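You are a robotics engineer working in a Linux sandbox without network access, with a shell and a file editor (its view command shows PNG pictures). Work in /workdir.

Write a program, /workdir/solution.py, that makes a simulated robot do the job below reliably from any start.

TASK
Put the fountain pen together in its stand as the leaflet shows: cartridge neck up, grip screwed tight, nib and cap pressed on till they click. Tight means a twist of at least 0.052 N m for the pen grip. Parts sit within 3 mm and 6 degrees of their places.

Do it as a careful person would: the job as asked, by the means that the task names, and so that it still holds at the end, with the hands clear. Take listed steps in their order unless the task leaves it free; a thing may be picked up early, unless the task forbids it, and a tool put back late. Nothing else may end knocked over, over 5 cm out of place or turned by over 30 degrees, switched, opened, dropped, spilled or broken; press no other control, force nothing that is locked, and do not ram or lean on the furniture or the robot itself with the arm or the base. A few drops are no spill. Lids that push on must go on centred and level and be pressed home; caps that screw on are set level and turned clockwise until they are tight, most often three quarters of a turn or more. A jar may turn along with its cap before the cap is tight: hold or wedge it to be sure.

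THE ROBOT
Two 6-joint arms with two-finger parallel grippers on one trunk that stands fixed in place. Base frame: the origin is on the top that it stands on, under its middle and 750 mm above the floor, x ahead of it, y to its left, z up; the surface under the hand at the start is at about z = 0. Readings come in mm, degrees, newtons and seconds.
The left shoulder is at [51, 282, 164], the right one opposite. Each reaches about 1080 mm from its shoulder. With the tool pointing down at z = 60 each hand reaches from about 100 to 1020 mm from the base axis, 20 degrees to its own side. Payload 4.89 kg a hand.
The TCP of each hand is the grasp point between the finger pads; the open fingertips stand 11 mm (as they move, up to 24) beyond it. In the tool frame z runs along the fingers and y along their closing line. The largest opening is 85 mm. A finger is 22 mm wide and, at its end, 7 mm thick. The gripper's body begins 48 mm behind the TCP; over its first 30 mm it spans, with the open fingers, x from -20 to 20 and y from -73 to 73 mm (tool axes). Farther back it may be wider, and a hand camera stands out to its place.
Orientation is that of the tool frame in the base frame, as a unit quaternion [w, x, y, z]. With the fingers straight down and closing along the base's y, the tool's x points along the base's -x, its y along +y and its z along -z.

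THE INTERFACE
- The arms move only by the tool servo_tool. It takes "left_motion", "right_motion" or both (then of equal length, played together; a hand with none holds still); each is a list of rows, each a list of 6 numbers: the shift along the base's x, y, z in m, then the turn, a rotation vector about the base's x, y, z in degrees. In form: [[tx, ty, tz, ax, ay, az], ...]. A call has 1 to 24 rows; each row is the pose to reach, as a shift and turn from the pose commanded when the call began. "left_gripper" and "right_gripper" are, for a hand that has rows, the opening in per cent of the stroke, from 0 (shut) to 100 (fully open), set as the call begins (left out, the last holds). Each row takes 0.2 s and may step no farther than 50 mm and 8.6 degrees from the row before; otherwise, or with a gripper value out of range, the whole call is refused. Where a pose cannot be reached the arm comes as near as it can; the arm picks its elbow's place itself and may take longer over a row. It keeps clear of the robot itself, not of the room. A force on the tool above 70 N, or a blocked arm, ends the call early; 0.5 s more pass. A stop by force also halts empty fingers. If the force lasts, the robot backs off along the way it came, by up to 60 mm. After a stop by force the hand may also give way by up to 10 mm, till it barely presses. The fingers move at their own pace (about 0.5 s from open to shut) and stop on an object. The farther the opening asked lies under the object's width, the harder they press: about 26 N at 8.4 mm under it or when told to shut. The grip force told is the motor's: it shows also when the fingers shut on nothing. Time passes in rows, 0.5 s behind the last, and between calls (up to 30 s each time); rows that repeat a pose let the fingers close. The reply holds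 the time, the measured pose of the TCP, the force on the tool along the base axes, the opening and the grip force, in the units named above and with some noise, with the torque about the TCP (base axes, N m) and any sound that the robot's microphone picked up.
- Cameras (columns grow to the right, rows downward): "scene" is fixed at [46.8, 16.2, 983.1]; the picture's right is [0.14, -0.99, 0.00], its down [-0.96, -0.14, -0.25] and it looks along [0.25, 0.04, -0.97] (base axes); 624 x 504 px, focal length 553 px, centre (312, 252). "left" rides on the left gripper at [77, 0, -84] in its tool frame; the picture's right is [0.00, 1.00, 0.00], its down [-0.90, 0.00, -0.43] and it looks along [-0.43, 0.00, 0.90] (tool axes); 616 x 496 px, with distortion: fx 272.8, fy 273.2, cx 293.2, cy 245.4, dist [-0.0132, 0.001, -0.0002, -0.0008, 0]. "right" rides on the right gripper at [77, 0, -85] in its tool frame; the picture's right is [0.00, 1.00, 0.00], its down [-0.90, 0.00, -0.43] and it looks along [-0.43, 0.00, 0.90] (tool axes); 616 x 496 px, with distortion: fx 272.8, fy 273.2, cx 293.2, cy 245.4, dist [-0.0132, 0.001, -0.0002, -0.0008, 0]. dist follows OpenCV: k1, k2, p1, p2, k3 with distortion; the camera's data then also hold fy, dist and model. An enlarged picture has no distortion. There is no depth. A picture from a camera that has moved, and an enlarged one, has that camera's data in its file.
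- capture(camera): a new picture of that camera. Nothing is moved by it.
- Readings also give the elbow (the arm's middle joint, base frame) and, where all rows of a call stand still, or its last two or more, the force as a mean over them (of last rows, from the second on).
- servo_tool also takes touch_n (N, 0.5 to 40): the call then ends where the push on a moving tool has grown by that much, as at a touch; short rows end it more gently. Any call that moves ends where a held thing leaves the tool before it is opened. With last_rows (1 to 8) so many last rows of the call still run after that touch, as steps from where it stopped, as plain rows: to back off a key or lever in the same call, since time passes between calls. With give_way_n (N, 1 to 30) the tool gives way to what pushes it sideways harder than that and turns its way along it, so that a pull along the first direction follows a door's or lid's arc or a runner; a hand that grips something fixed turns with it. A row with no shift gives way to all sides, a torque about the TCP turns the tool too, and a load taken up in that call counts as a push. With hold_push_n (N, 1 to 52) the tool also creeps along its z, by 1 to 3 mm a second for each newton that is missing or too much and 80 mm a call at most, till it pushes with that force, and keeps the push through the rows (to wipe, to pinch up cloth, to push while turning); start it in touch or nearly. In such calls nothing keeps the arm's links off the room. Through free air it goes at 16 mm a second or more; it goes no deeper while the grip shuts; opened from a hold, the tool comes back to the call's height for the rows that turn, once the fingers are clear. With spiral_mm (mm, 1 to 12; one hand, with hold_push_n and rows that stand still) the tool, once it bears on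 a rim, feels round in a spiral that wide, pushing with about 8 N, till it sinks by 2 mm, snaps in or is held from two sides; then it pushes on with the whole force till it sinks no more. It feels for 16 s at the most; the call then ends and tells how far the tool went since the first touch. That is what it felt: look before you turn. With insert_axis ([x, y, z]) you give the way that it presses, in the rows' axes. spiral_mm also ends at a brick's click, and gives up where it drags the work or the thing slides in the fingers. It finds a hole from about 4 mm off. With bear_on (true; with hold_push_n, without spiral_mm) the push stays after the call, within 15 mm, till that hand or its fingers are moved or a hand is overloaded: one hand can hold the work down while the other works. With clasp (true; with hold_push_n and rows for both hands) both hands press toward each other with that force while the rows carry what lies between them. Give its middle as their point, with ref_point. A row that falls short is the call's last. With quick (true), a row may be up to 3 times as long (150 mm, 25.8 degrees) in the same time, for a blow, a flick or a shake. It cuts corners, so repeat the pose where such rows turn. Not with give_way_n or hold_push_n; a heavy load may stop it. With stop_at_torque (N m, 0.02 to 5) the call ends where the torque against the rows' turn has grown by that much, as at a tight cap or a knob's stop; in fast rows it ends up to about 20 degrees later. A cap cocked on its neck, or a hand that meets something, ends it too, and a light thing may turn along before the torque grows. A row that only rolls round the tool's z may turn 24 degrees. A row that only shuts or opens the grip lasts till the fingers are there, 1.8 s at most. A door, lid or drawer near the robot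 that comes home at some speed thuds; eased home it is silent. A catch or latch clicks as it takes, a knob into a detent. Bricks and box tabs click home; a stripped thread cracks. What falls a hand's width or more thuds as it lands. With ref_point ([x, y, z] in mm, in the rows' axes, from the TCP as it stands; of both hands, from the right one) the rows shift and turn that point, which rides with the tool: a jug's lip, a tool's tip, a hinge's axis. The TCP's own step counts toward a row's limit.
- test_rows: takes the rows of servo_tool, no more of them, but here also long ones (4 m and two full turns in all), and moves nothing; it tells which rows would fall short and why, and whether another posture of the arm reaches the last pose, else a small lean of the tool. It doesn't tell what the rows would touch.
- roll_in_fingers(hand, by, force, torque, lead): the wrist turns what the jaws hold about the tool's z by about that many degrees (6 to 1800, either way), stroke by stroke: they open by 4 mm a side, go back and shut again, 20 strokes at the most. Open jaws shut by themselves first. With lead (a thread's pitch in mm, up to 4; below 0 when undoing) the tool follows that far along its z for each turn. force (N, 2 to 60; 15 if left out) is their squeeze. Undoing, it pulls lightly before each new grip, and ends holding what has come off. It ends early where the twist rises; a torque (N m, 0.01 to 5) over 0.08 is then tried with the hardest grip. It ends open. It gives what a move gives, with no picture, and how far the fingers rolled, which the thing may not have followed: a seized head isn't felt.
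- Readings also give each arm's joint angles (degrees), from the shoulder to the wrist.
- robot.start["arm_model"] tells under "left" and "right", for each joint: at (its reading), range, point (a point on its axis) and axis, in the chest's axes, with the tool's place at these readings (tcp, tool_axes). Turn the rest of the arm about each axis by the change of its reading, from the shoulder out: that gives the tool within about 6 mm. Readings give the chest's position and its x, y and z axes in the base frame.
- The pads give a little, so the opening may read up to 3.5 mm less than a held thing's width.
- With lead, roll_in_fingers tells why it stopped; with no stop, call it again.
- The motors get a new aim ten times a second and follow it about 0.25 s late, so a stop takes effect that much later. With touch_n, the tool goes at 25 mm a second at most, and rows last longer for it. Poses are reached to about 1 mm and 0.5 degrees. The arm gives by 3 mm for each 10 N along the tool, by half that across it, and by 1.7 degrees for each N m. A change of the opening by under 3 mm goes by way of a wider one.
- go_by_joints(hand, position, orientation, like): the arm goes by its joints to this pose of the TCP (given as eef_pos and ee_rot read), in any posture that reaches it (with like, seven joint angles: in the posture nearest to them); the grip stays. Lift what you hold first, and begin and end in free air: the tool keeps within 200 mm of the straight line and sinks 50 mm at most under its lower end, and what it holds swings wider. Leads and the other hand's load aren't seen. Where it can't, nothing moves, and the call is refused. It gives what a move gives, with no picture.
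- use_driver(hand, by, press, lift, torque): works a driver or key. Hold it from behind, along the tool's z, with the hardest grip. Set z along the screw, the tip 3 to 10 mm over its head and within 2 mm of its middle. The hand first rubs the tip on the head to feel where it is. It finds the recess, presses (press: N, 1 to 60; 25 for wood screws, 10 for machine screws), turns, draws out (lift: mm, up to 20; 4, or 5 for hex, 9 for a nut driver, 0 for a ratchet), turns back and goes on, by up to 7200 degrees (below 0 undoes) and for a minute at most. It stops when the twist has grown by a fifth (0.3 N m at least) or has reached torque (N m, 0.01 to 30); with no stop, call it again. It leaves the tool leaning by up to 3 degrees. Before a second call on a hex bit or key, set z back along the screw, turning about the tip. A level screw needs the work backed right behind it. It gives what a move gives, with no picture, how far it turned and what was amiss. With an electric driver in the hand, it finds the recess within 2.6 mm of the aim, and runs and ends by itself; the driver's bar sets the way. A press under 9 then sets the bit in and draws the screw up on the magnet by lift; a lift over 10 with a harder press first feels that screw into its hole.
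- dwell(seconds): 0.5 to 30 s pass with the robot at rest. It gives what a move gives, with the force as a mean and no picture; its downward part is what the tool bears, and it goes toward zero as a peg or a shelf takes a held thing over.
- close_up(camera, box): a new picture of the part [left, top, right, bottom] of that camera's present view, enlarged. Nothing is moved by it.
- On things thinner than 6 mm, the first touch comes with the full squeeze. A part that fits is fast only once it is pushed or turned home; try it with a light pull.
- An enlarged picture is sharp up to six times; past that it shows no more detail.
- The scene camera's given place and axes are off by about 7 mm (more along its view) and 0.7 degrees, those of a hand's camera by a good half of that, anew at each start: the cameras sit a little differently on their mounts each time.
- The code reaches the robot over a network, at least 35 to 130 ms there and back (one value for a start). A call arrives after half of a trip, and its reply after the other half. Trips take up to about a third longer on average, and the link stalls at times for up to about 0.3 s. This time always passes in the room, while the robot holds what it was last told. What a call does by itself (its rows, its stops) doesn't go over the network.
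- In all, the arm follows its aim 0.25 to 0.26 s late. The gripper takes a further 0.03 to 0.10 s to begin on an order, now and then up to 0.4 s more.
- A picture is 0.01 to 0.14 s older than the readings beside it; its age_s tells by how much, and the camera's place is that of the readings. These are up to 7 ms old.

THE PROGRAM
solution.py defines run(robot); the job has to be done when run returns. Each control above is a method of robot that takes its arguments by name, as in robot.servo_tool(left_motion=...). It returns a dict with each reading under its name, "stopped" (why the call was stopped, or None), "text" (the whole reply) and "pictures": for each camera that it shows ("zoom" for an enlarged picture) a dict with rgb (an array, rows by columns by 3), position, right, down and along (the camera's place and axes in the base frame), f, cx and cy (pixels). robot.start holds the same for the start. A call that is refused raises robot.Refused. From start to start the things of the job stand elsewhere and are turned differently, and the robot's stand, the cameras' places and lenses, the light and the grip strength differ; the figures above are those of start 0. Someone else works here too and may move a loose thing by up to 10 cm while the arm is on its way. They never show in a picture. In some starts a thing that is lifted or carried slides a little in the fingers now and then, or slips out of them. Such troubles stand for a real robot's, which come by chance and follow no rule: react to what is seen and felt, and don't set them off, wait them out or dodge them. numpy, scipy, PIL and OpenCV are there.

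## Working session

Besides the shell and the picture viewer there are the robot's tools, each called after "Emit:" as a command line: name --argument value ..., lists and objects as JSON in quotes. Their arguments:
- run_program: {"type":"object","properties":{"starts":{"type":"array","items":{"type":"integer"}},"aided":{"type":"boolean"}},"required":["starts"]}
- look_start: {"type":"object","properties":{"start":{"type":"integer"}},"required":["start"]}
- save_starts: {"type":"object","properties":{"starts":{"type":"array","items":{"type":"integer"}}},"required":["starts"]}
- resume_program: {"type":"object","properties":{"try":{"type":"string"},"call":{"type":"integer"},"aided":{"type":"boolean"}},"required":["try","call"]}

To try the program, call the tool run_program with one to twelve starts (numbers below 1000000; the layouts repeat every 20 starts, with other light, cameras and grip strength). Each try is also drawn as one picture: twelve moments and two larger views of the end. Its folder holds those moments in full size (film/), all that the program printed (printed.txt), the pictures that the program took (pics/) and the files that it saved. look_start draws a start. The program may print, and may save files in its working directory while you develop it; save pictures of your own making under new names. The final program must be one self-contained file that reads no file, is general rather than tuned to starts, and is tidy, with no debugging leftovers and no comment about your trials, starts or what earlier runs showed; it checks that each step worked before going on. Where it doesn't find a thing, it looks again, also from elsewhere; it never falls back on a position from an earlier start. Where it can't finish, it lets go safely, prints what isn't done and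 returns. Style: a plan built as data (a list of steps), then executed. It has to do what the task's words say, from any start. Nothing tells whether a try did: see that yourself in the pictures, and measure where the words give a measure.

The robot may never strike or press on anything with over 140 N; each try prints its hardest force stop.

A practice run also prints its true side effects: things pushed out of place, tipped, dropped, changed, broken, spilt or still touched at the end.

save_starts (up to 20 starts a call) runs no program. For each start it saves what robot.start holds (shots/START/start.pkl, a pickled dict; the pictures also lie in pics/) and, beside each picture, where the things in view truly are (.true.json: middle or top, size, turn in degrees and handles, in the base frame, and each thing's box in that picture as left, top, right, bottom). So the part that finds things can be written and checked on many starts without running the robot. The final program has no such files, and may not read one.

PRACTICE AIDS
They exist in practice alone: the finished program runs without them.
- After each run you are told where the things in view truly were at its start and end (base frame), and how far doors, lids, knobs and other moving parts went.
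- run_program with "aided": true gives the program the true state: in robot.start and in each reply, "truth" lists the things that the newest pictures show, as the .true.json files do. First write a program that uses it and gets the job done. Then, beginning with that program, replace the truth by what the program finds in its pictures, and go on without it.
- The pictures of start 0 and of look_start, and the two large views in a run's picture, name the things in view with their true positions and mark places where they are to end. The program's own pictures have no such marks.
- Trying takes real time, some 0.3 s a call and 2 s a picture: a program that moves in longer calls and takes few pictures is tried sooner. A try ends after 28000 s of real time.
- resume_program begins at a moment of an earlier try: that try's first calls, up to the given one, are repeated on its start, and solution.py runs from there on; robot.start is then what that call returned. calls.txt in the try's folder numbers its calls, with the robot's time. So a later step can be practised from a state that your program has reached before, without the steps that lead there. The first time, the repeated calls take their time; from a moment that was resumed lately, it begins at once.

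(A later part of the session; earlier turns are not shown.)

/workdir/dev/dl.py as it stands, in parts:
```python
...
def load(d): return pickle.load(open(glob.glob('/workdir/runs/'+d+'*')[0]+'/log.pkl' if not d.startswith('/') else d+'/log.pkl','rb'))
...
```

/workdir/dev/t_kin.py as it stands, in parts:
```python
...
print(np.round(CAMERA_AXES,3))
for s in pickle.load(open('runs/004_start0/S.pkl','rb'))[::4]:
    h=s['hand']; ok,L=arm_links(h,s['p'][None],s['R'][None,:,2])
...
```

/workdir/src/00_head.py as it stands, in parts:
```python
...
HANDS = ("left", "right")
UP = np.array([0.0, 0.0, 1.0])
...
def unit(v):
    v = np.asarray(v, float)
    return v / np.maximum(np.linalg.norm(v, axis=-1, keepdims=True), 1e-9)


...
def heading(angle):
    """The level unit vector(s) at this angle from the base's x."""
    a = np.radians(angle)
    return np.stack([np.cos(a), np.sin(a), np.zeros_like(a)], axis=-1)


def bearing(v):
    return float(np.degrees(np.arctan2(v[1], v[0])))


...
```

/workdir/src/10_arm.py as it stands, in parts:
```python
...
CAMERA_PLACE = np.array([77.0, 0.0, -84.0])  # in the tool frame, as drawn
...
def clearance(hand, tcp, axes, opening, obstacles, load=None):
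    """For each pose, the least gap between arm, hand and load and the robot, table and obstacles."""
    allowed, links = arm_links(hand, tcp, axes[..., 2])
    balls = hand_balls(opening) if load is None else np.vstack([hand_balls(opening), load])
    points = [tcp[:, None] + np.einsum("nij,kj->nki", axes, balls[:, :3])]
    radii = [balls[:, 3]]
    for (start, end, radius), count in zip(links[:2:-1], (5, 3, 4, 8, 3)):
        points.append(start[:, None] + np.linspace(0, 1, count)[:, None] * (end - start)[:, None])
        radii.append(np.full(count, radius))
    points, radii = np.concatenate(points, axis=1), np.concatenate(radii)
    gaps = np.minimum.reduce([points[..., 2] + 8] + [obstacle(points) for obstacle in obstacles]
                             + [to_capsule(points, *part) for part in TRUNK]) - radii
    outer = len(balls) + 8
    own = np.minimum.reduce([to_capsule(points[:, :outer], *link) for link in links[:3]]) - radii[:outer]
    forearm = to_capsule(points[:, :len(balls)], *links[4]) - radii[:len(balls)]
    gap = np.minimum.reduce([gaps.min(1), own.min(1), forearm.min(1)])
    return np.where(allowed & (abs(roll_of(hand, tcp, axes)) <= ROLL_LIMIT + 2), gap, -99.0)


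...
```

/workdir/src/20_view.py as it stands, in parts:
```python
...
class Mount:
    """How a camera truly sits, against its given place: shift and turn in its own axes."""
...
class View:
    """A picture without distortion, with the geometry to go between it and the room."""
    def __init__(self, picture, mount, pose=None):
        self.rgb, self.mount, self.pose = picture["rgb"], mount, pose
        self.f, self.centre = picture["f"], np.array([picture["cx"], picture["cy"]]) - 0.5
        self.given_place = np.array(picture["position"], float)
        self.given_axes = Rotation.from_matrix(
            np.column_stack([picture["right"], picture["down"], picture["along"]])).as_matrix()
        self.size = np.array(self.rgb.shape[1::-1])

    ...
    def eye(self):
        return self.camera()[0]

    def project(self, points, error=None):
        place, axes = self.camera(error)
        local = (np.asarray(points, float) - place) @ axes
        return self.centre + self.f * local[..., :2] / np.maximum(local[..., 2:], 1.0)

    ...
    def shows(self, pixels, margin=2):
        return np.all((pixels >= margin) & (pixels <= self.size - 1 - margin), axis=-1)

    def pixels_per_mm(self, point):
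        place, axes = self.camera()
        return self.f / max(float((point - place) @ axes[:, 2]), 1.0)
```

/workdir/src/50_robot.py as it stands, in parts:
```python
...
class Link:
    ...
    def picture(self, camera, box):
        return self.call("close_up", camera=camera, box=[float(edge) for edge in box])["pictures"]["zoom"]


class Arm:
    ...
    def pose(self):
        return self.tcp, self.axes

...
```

View /workdir/pics/a.png

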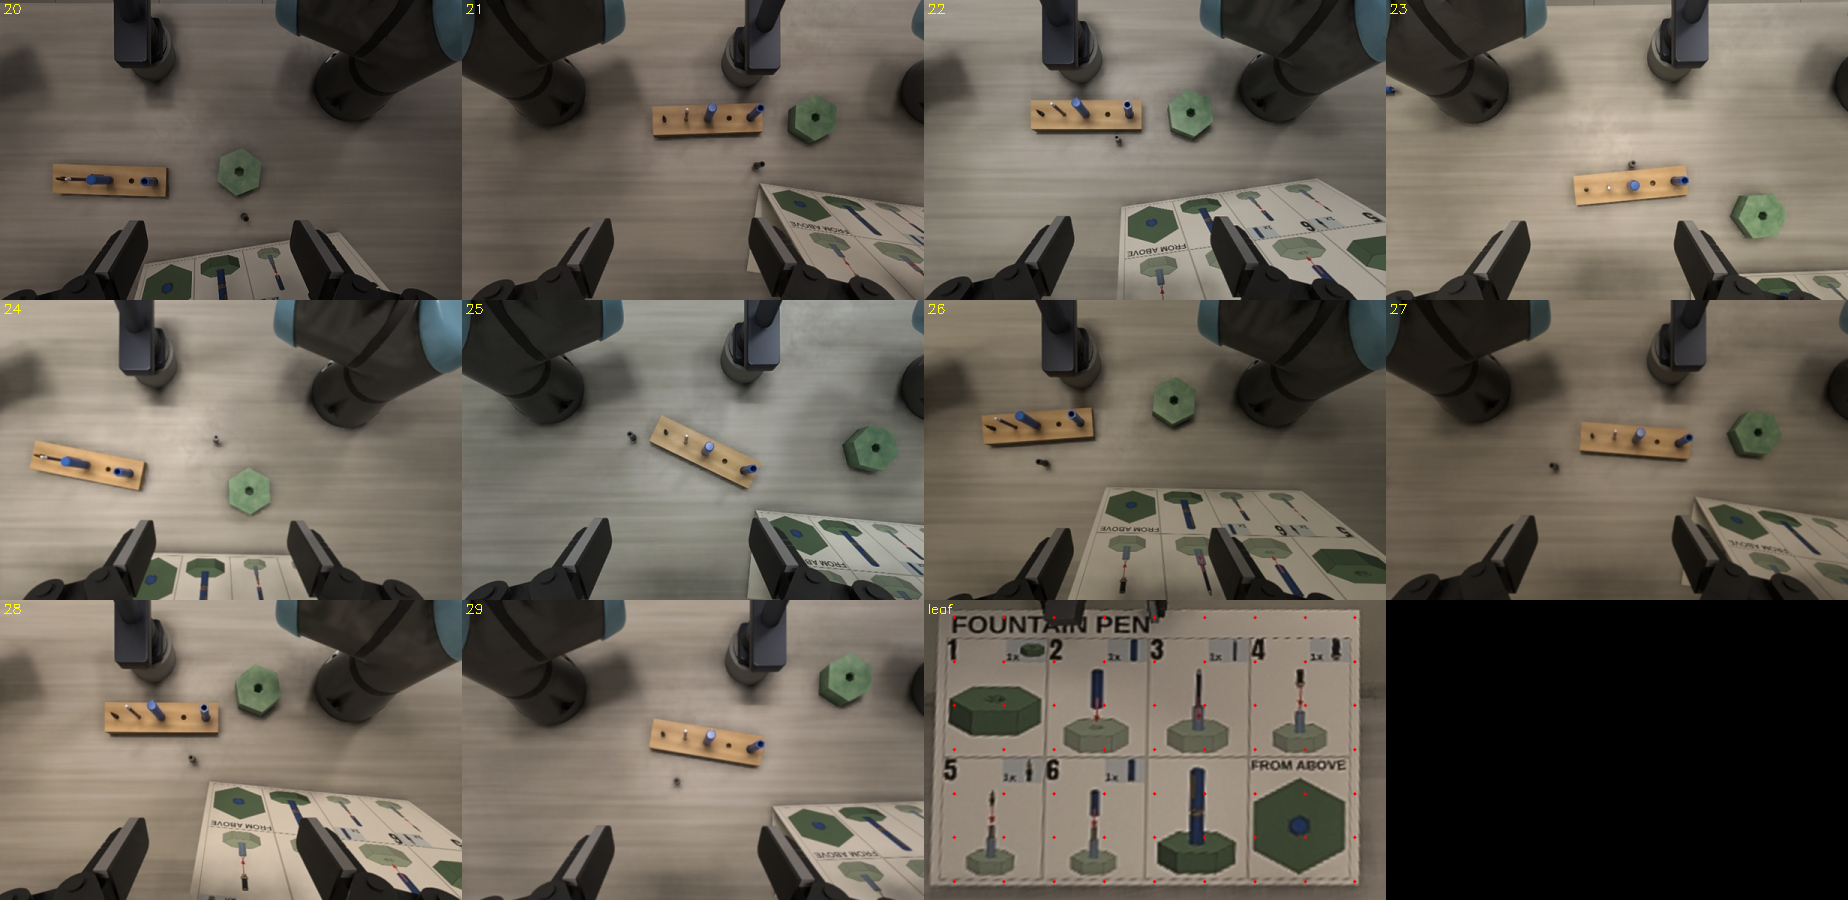

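```bash
cd /workdir && cat > src/30_fit.py <<'EOF'

# ---------------------------------------------------------------- fitting known shapes to edges

@dataclass(frozen=True, eq=False)
class Shape:
    """A round or hexagonal body on its own z axis, foot at z = 0."""
    profile: tuple          # (height, radius) from foot to top; for a hexagon, half the width over flats
    rims: tuple = ()        # (height, radius) of edges that run round it
    bores: tuple = ()       # (height, radius) of round openings
    flanks: tuple = ()      # height ranges whose outline stands out
    lines: tuple = ()       # straight edges, as pairs of points
    hexagon: bool = False

    @property
    def length(self):
        return self.profile[-1][0]

    def radius_at(self, height):
        return np.interp(height, *zip(*self.profile))

    def contains(self, points, skin=0.25):
        if self.hexagon:
            radius = np.abs(points @ heading(np.array([0.0, 60.0, 120.0])).T).max(-1)
        else:
            radius = np.hypot(points[..., 0], points[..., 1])
        z = points[..., 2]
        return (z > skin) & (z < self.length - skin) & (radius < self.radius_at(z) - skin)

    def contour(self, eye):
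        """Points and directions of the edges seen from `eye`, all in the shape's own frame."""
        points, directions, lines = [], [], list(self.lines)
        corners = heading(30.0 + 60 * np.arange(7)) / np.cos(np.pi / 6)
        for height, radius in self.bores + (() if self.hexagon else self.rims):
            angles = np.linspace(0, 360, int(14 + 4 * radius), endpoint=False)
            points.append(radius * heading(angles) + height * UP)
            directions.append(heading(angles + 90))
        if self.hexagon:
            lines += [(r * a + h * UP, r * b + h * UP) for h, r in self.rims for a, b in zip(corners, corners[1:])]
        for low, high in self.flanks:
            r0, r1 = self.radius_at(low), self.radius_at(high)
            if self.hexagon:
                sides = corners[:6]
            else:
                cosine = (r0 + (r1 - r0) / (high - low) * (eye[2] - low)) / max(np.hypot(*eye[:2]), 1e-6)
                spread = np.degrees(np.arccos(cosine)) if abs(cosine) < 0.9 else None
                sides = [] if spread is None else heading(bearing(eye) + np.array([spread, -spread]))
            lines += [(r0 * side + low * UP, r1 * side + high * UP) for side in sides]
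        for start, end in np.array(lines, float):
            count = int(np.clip(np.linalg.norm(end - start) / 1.5, 6, 20))
            points.append(start + np.linspace(0.1, 0.9, count)[:, None] * (end - start))
            directions.append(np.tile(unit(end - start), (count, 1)))
        points, directions = np.vstack(points), np.vstack(directions)
        seen = ~hidden_by(self.contains, points, eye)
        return points[seen], directions[seen]


def hidden_by(contains, points, eye):
    """Whether the way from each point to the eye leads through a body."""
    steps = np.r_[0:10:0.5, 10:90:1.5]
    return contains(points[:, None] + steps[:, None] * unit(eye - points)[:, None]).any(1)


@dataclass
class Fit:
    values: np.ndarray
    support: float          # the share of the contour that lies on edges in the pictures
    origin: np.ndarray
    axes: np.ndarray


EDGE = 0.012                # the least step in log colour per pixel that counts as an edge


def edge_field(view, blur):
    """The picture's colour gradients as a structure tensor (xx, xy, yy)."""
    if blur not in view.fields:
        rgb = view.rgb.astype(np.float32)
        level = np.log(cv2.GaussianBlur(rgb, (0, 0), blur) + 0.2 * float(np.median(rgb)) + 2)
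        channels = level @ np.array([[0.33, 1.1, -0.9], [0.34, 0, 1.8], [0.33, -1.1, -0.9]], np.float32)
        gy, gx = (g * (0.5 + blur) / 1.7 for g in np.gradient(channels, axis=(0, 1)))
        view.fields[blur] = np.dstack([(gx * gx).sum(2), (gx * gy).sum(2), (gy * gy).sum(2)])
    return view.fields[blur]


def sample(image, pixels):
    """An image's values at pixel places (an array with two leading dimensions); 0 outside it."""
    pixels = pixels.astype(np.float32)
    return np.concatenate([cv2.remap(image, part[..., 0], part[..., 1], cv2.INTER_LINEAR)
                           for part in np.array_split(pixels, 1 + len(pixels) // 30000)])


def edge_strength(view, blur, pixels, normals):
    """How much more the colour changes across the contour than along it."""
    xx, xy, yy = np.moveaxis(sample(edge_field(view, blur), pixels), -1, 0)
    nx, ny = normals[..., 0], normals[..., 1]
    across = xx * nx * nx + 2 * xy * nx * ny + yy * ny * ny
    return np.sqrt(np.maximum(across - 2 * (xx + yy - across), 0))


def visible_contour(view, shape, origin, axes, covers):
    """The contour's points in the shape's frame, with their pixels and normals in the picture."""
    local, directions = shape.contour((view.eye - origin) @ axes)
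    points = origin + local @ axes.T
    pixels = view.project(points)
    along = view.project(points + 0.2 * directions @ axes.T) - pixels
    keep = view.shows(pixels, 6) & (np.linalg.norm(along, axis=1) > 0.02 * view.pixels_per_mm(origin))
    for cover in covers:
        keep &= ~hidden_by(cover, points, view.eye)
    return local[keep], pixels[keep], unit(along[keep]) @ np.array([[0.0, 1], [-1, 0]])


def search(view, shape, placement, candidates, covers=(), cost=0.0):
    """Of the candidate values, those at which the shape's contour lies best on edges."""
    local, _, normals = visible_contour(view, shape, *placement(np.median(candidates, axis=0)), covers)
    if len(local) < 12:
        return np.median(candidates, axis=0)
    origins, axes = placement(candidates)
    pixels = view.project(origins[:, None] + np.einsum("nij,kj->nki", axes, local))
    strength = edge_strength(view, 2.2, pixels, normals)
    return candidates[np.argmax((strength / (strength + 2 * EDGE)).mean(1) - cost)]


def refine(views, shape, placement, start, spread, covers=(), reaches=(6, 3, 2), calibrate=False):
    """Moves the shape until its contour lies on the nearest edges.  `placement` turns values into an
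    origin and axes; `spread` is how far each value may be expected to move.  With `calibrate` the
    views' camera mount is fitted as well."""
    mount, count = views[0].mount, len(start)
    prior, spread = np.array(start, float), np.array(spread, float)
    if calibrate:
        prior, spread = np.r_[prior, mount.error], np.r_[spread, 4, 4, 4, 0.5, 0.5, 0.5]
    values, support = prior, 0.0
    for reach in reaches:
        found, total = [], 0
        for view in views:
            local, pixels, normals = visible_contour(view, shape, *placement(values[:count]), covers)
            if len(local) < 8:
                continue
            offsets = np.arange(-reach - 1, reach + 1.1, 0.25)
            strength = edge_strength(view, 1.2, pixels[:, None] + offsets[:, None] * normals[:, None], normals[:, None])
            best = np.argmax(strength * np.exp(-0.5 * (offsets / reach) ** 2) * peaks(strength), axis=1)
            good = (best > 0) & (strength[np.arange(len(best)), best] > EDGE)
            found.append((view, local[good], (pixels + offsets[best, None] * normals)[good], normals[good]))
            total += len(local)

        def misses(trial):
            origin, axes = placement(trial[:count])
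            return np.concatenate([np.zeros(0)] + [
                np.sum((v.project(origin + p @ axes.T, trial[count:] if calibrate else None) - at) * n, 1)
                for v, p, at, n in found])

        if len(misses(values)) < 10:
            return Fit(values[:count], 0.0, *placement(values[:count]))
        for _ in range(3):
            weights = 1 / np.sqrt(1 + (misses(values) / (0.35 * reach)) ** 2)
            values = least_squares(lambda trial: np.r_[weights * misses(trial), 2 * (trial - prior) / spread],
                                   values, x_scale=spread, method="lm", max_nfev=40).x
        if calibrate:
            mount.error = values[count:]
        support = float(np.sum(abs(misses(values)) < 1.6)) / total
    return Fit(values[:count], support, *placement(values[:count]))


def peaks(profiles):
    """Marks the local maxima along each row."""
    marks = np.zeros(profiles.shape, bool)
    marks[:, 1:-1] = (profiles[:, 1:-1] >= profiles[:, :-2]) & (profiles[:, 1:-1] > profiles[:, 2:])
    return marks


def grid(*ranges):
    return np.stack(np.meshgrid(*ranges, indexing="ij"), axis=-1).reshape(-1, len(ranges))


def around(middle, reach, step):
    return middle + step * np.arange(-round(reach / step), round(reach / step) + 1)


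def standing(z):
    """The placement of an upright thing with its foot at height z, from (x, y, yaw)."""
    def placement(values):
        x, y, yaw = np.moveaxis(np.asarray(values, float), -1, 0)
        up = np.broadcast_to(UP, heading(yaw).shape)
        return np.stack([x, y, z + 0 * x], axis=-1), np.stack([heading(yaw), heading(yaw + 90), up], axis=-1)
    return placement

EOF
sed -i 's/        self.size = np.array(self.rgb.shape\[1::-1\])/        self.size, self.fields = np.array(self.rgb.shape[1::-1]), {}/' src/20_view.py
cat > dev/t_dim.py <<'EOF'
exec(open('/workdir/dev/dl.py').read())
import time
S=pickle.load(open('runs/004_start0/S.pkl','rb')); S7=pickle.load(open('runs/007_start0/S.pkl','rb'))
M={h:Mount() for h in HANDS}
def V(s): return View(s['pic'],M[s['hand']],(s['p'],s['R']))
for h in HANDS: M[h].offset=np.mean([s['pic']['position']-s['p']-s['R']@CAMERA_PLACE for s in S if s['hand']==h],0)
STAND=Shape(((0,42),(30,42)),rims=((30,42),),hexagon=True)
vs=[V(s) for s in S if s['name']=='stand']; t=time.time()
f=refine(vs,STAND,standing(0),[245,182,-38],[5,5,5],reaches=(30,12,5,3,2),calibrate=True); print(f.values,f.support,M['left'],time.time()-t)
c=[(115,30,20),(-115,30,20),(-115,-30,20),(115,-30,20)]
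RACK=Shape(((0,0),(20,0)),lines=tuple(zip(c,c[1:]+c[:1])),bores=((20,5.3),)[:0])
vs=[V(s) for s in S if s['name']=='rack']
f=refine(vs,RACK,standing(0),[261,-82,-92],[5,5,5],reaches=(20,12,5,3,2),calibrate=True); print(f.values,f.support,M['right'])
pickle.dump({h:(m.error,m.offset) for h,m in M.items()},open('dev/m0.pkl','wb'))
def rect(v,xy,z0,z1,k=10,half=11):
    side=unit(np.cross(UP,v.eye-np.r_[xy,0]))
    uu,zz=np.meshgrid(np.arange(-half,half,1/k),np.arange(z1,z0,-1/k))
    m=v.project(np.r_[xy,0]+uu[...,None]*side+zz[...,None]*UP).astype(np.float32); r=cv2.remap(v.rgb,m[...,0],m[...,1],cv2.INTER_CUBIC)
    r=(255*(r/255.)**.6).astype(np.uint8)
    for z in range(int(z0)+1,int(z1)):
        y=int((z1-z)*k); cv2.line(r,(0,y),(14 if z%5==0 else 6,y),(255,255,0),1); cv2.line(r,(r.shape[1]-(14 if z%5==0 else 6),y),(r.shape[1],y),(255,255,0),1)
        if z%10==0: cv2.putText(r,str(z),(14,y+4),0,.4,(255,255,0),1)
    for u in range(-half+1,half): cv2.line(r,(int((u+half)*k),0),(int((u+half)*k),14 if u%5==0 else 6),(255,255,0),1)
    return r
D={s['name']:V(s) for s in S+S7}
slot=lambda d:(f.origin+d*f.axes[:,0])[:2]
ims=[rect(D['side_barrel'],slot(-90),5,88),rect(D['side_cap'],slot(0),5,88),rect(D['side_cart'],slot(45),5,88),rect(D['side_nib'],slot(90),12,53,20,8),rect(D['grip_at'],[337,194],-10,45,15,11),rect(D['nib_held'],D['nib_held'].pose[0][:2],D['nib_held'].pose[0][2]-37-8,D['nib_held'].pose[0][2]-37+46,15,8)]
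H=max(i.shape[0] for i in ims); Image.fromarray(np.hstack([np.pad(i,((0,H-i.shape[0]),(0,3),(0,0))) for i in ims])).save('pics/a.png')
EOF
python3 dev/t_dim.py
```

```text
[244.60821402 181.95264953 -38.11588278] 0.9835338822039266 Mount(error=array([-2.17448687,  2.94346272, -2.98997016,  0.18685131,  0.27106391,
       -0.05215678]), offset=array([-0.6069678 , -0.40061446,  0.53620898]), calibrated=False) 2.0729217529296875
[261.09569755 -81.90289448 -91.888139  ] 0.9196141479099679 Mount(error=array([-2.97195797,  2.32967027, -1.22045249, -0.16418053,  0.02931346,
        0.57557083]), offset=array([ 0.31631787,  0.93145432, -0.16054412]), calibrated=False)
```

View /workdir/pics/a.png

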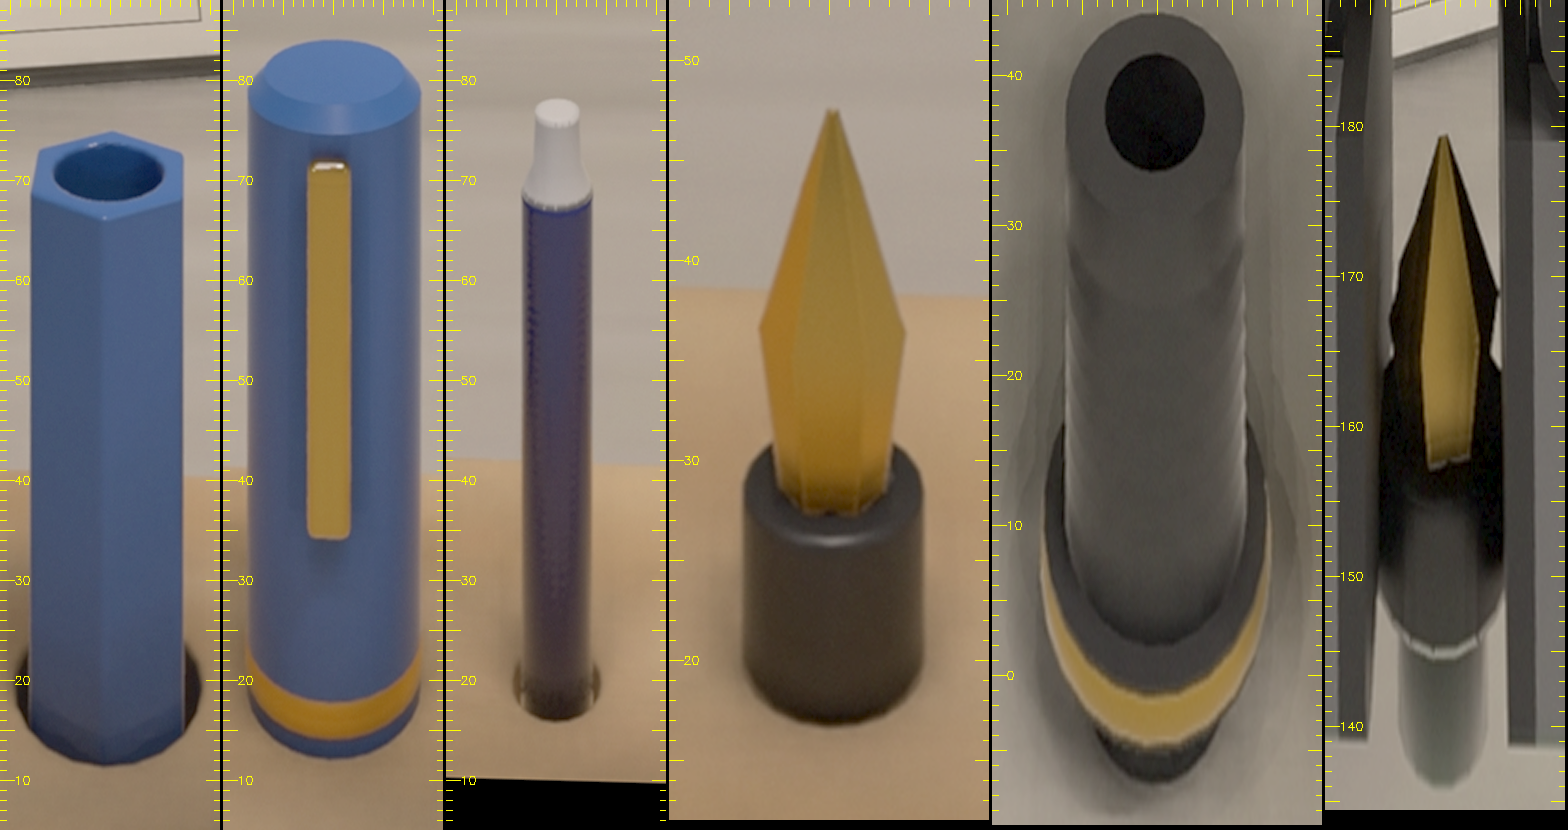

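```bash
cd /workdir; ls; ls src dev runs; cat src/00_head.py src/10_arm.py
```

```text
__pycache__
dev
pics
runs
shots
solution.py
src
start0
dev:
build.sh
cal_test.py
dl.py
e1.py
e2.py
e3.py
e4.py
e5.py
e6.py
e7.py
e8.py
lib0.py
m0.pkl
mont.py
pole.py
showS.py
t_dim.py
t_kin.py
wrap.py

runs:
002_start0
003_start0
004_start0
005_start0
006_start0
007_start0
008_start14
008_start19
009_start20
009_start21
009_start22
009_start23
009_start24
009_start25
009_start26
009_start27
009_start28
009_start29

src:
00_head.py
10_arm.py
20_view.py
30_fit.py
50_robot.py
"""Puts the fountain pen together in its stand.

The hand cameras find the stand, the rack, the parts and the leaflet, and are calibrated on the
stand's outline.  PLAN lists the leaflet's steps; each is carried out by whichever arm has room for
it, checked by sight and feel, and tried again if it did not work.
Lengths are in mm, angles in degrees, places in the base frame.
"""
import itertools
from dataclasses import dataclass, field

import cv2
import numpy as np
from scipy.optimize import least_squares
from scipy.spatial.transform import Rotation

HANDS = ("left", "right")
UP = np.array([0.0, 0.0, 1.0])


class Trouble(Exception):
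    """A step did not work; the message says what was seen or felt."""


def unit(v):
    v = np.asarray(v, float)
    return v / np.maximum(np.linalg.norm(v, axis=-1, keepdims=True), 1e-9)


def wrap(angle, period=360.0):
    return (angle + period / 2) % period - period / 2


def heading(angle):
    """The level unit vector(s) at this angle from the base's x."""
    a = np.radians(angle)
    return np.stack([np.cos(a), np.sin(a), np.zeros_like(a)], axis=-1)


def bearing(v):
    return float(np.degrees(np.arctan2(v[1], v[0])))


def turn(vector):
    """The rotation matrix of a rotation vector."""
    return Rotation.from_rotvec(vector, degrees=True).as_matrix()


def turn_between(start, end):
    """The rotation vector that takes the axes `start` to the axes `end`."""
    return Rotation.from_matrix(end @ start.T).as_rotvec(degrees=True)


def angle_between(a, b):
    return float(np.degrees(np.arccos(np.clip(unit(a) @ unit(b), -1, 1))))


def level_distance(a, b):
    return float(np.hypot(a[0] - b[0], a[1] - b[1]))


# ---------------------------------------------------------------- the arms and the room they need

SIDE = {"left": 1.0, "right": -1.0}
UPPER_ARM, FOREARM, WRIST_LINK, HAND_LENGTH, WRIST_OFFSET = 425.0, 392.0, 100.0, 242.0, 134.0
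ROLL_LIMIT = 171.0
TIP = 23.5                                   # how far nearly shut fingertips stand beyond the TCP
CAMERA_PLACE = np.array([77.0, 0.0, -84.0])  # in the tool frame, as drawn
CAMERA_AXES = turn([0, -25.5, 0]) @ np.array([[0.0, -1, 0], [1, 0, 0], [0, 0, 1]])
TRUNK = [((0, 0, 0), (0, 0, 40), 54), ((-85, 0, 90), (52, 0, 90), 30), ((0, 0, 90), (-150, 0, 900), 19)]


def shoulder_of(hand):
    return np.array([60.0, 420.0 * SIDE[hand], 164.0])


def arm_plane(hand, tcp, axis):
    """For TCP places and tool z axes: the arm's outward and sideways directions, the direction
    of its wrist link, and the wrist's distance along the outward direction."""
    side = SIDE[hand]
    wrist = tcp - HAND_LENGTH * axis - shoulder_of(hand)
    reach = np.sqrt(np.maximum(wrist[..., 0] ** 2 + wrist[..., 1] ** 2 - WRIST_OFFSET ** 2, 0))
    swing = side * np.degrees(np.arctan2(side * wrist[..., 1], wrist[..., 0]) + np.arctan2(WRIST_OFFSET, reach))
    outward, sideways = heading(swing), heading(swing + 90 * side)
    return outward, sideways, unit(side * np.cross(axis, sideways)), reach


def tool_axes(hand, tcp, axis, roll):
    """The tool's axes (as columns) when the last joint stands at `roll`."""
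    link = arm_plane(hand, tcp, axis)[2]
    roll = np.radians(roll)[..., None]
    x = -link * np.cos(roll) + np.cross(axis, link) * np.sin(roll)
    return np.stack([x, np.cross(axis, x), axis], axis=-1)


def roll_of(hand, tcp, axes):
    link = arm_plane(hand, tcp, axes[..., 2])[2]
    x = axes[..., 0]
    return np.degrees(np.arctan2(np.sum(x * np.cross(axes[..., 2], link), -1), -np.sum(x * link, -1)))


def pointing_down(yaw):
    """Tool axes with the fingers straight down and the camera looking toward `yaw`."""
    return np.column_stack([-heading(yaw), heading(yaw + 90), -UP])


def arm_links(hand, tcp, axis):
    """The links as capsules (from, to, radius), and whether the joints allow each pose."""
    outward, sideways, link, reach = arm_plane(hand, tcp, axis)
    shoulder = np.broadcast_to(shoulder_of(hand), tcp.shape)
    wrist = tcp - HAND_LENGTH * axis
    pivot = wrist - WRIST_LINK * link
    out, up = np.sum((pivot - shoulder) * outward, -1), pivot[..., 2] - shoulder[..., 2]
    span = np.hypot(out, up)
    lift = np.arctan2(out, up) - np.arccos(np.clip(
        (UPPER_ARM ** 2 + span ** 2 - FOREARM ** 2) / (2 * UPPER_ARM * span), -1, 1))
    elbow = shoulder + UPPER_ARM * (np.sin(lift)[..., None] * outward + np.cos(lift)[..., None] * UP)
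    allowed = (reach > 40) & (span > 135) & (span < 800) & (lift > np.radians(-90)) & (outward[..., 0] > -0.95)
    return allowed, [
        (shoulder * [1, 1, 0], shoulder, 70), (shoulder, shoulder - 150 * sideways, 64),
        (shoulder - 138 * sideways, elbow - 138 * sideways, 56), (elbow - 150 * sideways, elbow, 64),
        (elbow - 7 * sideways, pivot + 127 * sideways, 44), (pivot + 150 * sideways, pivot, 46),
        (pivot - 20 * link, wrist, 46), (wrist - 20 * axis, tcp - 100 * axis, 46)]


def hand_balls(opening):
    """The fingers, their links and the camera, as balls (x, y, z, radius) in the tool frame."""
    half, tip = opening / 2, TIP - 12.5 * (opening / 85) ** 2
    balls = [(77, 0, -96, 34), (45, 0, -105, 26)] + [(0, y, -72, 25) for y in (-48, -24, 0, 24, 48)]
    for side in (-1, 1):
        balls += [(x, side * (half + 3.5), tip - z, 3.5) for x in (-8, 0, 8) for z in (3.5, 10)]
        balls += [(x, side * (half + 7), tip - z, 7) for x in (-5, 5) for z in (18, 28)]
        balls += [(0, side * (half + 13), tip - 44, 15), (0, side * (0.6 * half + 33), -42, 19)]
    return np.array(balls, float)


def to_capsule(points, start, end, radius):
    start, along = np.asarray(start, float), np.subtract(end, start, dtype=float)
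    start, along = start[..., None, :], along[..., None, :]
    t = np.clip(np.sum((points - start) * along, -1) / np.sum(along * along, -1), 0, 1)
    return np.linalg.norm(points - start - t[..., None] * along, axis=-1) - radius


def capsule(start, end, radius):
    """Obstacles are functions that give the distance of points from them."""
    return lambda points: to_capsule(points, start, end, radius)


def upright(centre, radius, top):
    return lambda points: np.maximum(np.hypot(points[..., 0] - centre[0], points[..., 1] - centre[1]) - radius,
                                     points[..., 2] - top)


def block(centre, yaw, length, width, top, lean=0.0):
    """A block on the table; its near long side may lean back."""
    def distance(points):
        along, across = (points - centre) @ heading(yaw), (points - centre) @ heading(yaw + 90)
        front = -(across + width / 2) * np.cos(np.radians(lean)) + points[..., 2] * np.sin(np.radians(lean))
        return np.maximum.reduce([abs(along) - length / 2, front, across - width / 2, points[..., 2] - top])
    return distance


def clearance(hand, tcp, axes, opening, obstacles, load=None):
    """For each pose, the least gap between arm, hand and load and the robot, table and obstacles."""
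    allowed, links = arm_links(hand, tcp, axes[..., 2])
    balls = hand_balls(opening) if load is None else np.vstack([hand_balls(opening), load])
    points = [tcp[:, None] + np.einsum("nij,kj->nki", axes, balls[:, :3])]
    radii = [balls[:, 3]]
    for (start, end, radius), count in zip(links[:2:-1], (5, 3, 4, 8, 3)):
        points.append(start[:, None] + np.linspace(0, 1, count)[:, None] * (end - start)[:, None])
        radii.append(np.full(count, radius))
    points, radii = np.concatenate(points, axis=1), np.concatenate(radii)
    gaps = np.minimum.reduce([points[..., 2] + 8] + [obstacle(points) for obstacle in obstacles]
                             + [to_capsule(points, *part) for part in TRUNK]) - radii
    outer = len(balls) + 8
    own = np.minimum.reduce([to_capsule(points[:, :outer], *link) for link in links[:3]]) - radii[:outer]
    forearm = to_capsule(points[:, :len(balls)], *links[4]) - radii[:len(balls)]
    gap = np.minimum.reduce([gaps.min(1), own.min(1), forearm.min(1)])
    return np.where(allowed & (abs(roll_of(hand, tcp, axes)) <= ROLL_LIMIT + 2), gap, -99.0)


def sweep(hand, start, end, step=40.0):
    """Poses on the straight way between two poses (TCP, axes), at most a row's length apart."""
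    (p0, r0), (p1, r1) = start, end
    a, b = roll_of(hand, p0, r0), roll_of(hand, p1, r1)
    count = max(1, int(np.ceil(max(np.linalg.norm(p1 - p0) / step, abs(b - a) / 8))))
    while True:
        t = np.linspace(0, 1, count + 1)
        tcp = p0 + t[:, None] * (p1 - p0)
        axes = tool_axes(hand, tcp, unit(r0[:, 2] + t[:, None] * (r1[:, 2] - r0[:, 2])), a + t * (b - a))
        steps = Rotation.from_matrix(axes[1:] @ axes[:-1].transpose(0, 2, 1)).magnitude()
        if np.degrees(steps.max()) < 8 or count > 150:
            return tcp, axes
        count += 1 + count // 8


def find_route(hand, start, end, gap_at):
    """The poses of a clear way from start to end, or None.  `gap_at` gives the clearance of poses.
    The way goes straight if it can, else over and around, and never comes closer than its ends do."""
    (p0, r0), (p1, r1) = start, end
    end_gaps = gap_at(np.array([p0, p1]), np.array([r0, r1]))
    rolls = roll_of(hand, p0, r0), roll_of(hand, p1, r1)

    def between(place, share):
        axis = unit(r0[:, 2] + share * (r1[:, 2] - r0[:, 2]))
        return place, tool_axes(hand, place, axis, np.array(rolls[0] + share * (rolls[1] - rolls[0])))

    def is_clear(a, b):
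        tcp, axes = sweep(hand, a, b, step=10.0)
        needed = np.minimum.reduce([np.full(len(tcp), 14.0)] + [
            gap - 1.5 + 0.1 * np.linalg.norm(tcp - p, axis=1) for gap, p in zip(end_gaps, (p0, p1))])
        return bool(np.all(gap_at(tcp, axes) >= needed))

    routes = [[start, end]]
    for rise in (0, 30, 70, 120, 180, 260):
        z = max(p0[2], p1[2]) + rise
        over = [(np.array([p[0], p[1], z]), r) for p, r in (start, end)]
        routes.append([start, *over, end])
        for x, y in itertools.product((190, 260, 330), (-260, -130, 0, 130, 260)):
            place = np.array([x, y, z], float)
            routes.append([start, over[0], between(place, 0.5), over[1], end])
            routes.append([start, over[0], between(place, 0), between(place, 1), over[1], end])
    routes.sort(key=lambda way: 25 * len(way) + sum(np.linalg.norm(b[0] - a[0]) for a, b in zip(way, way[1:])))
    known = {}
    for way in routes:
        for a, b in zip(way, way[1:]):
            key = np.round(np.r_[a[0], a[1].ravel(), b[0], b[1].ravel()], 2).tobytes()
            if key not in known:
                known[key] = is_clear(a, b)
            if not known[key]:
                break
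        else:
            return way
    return None
```

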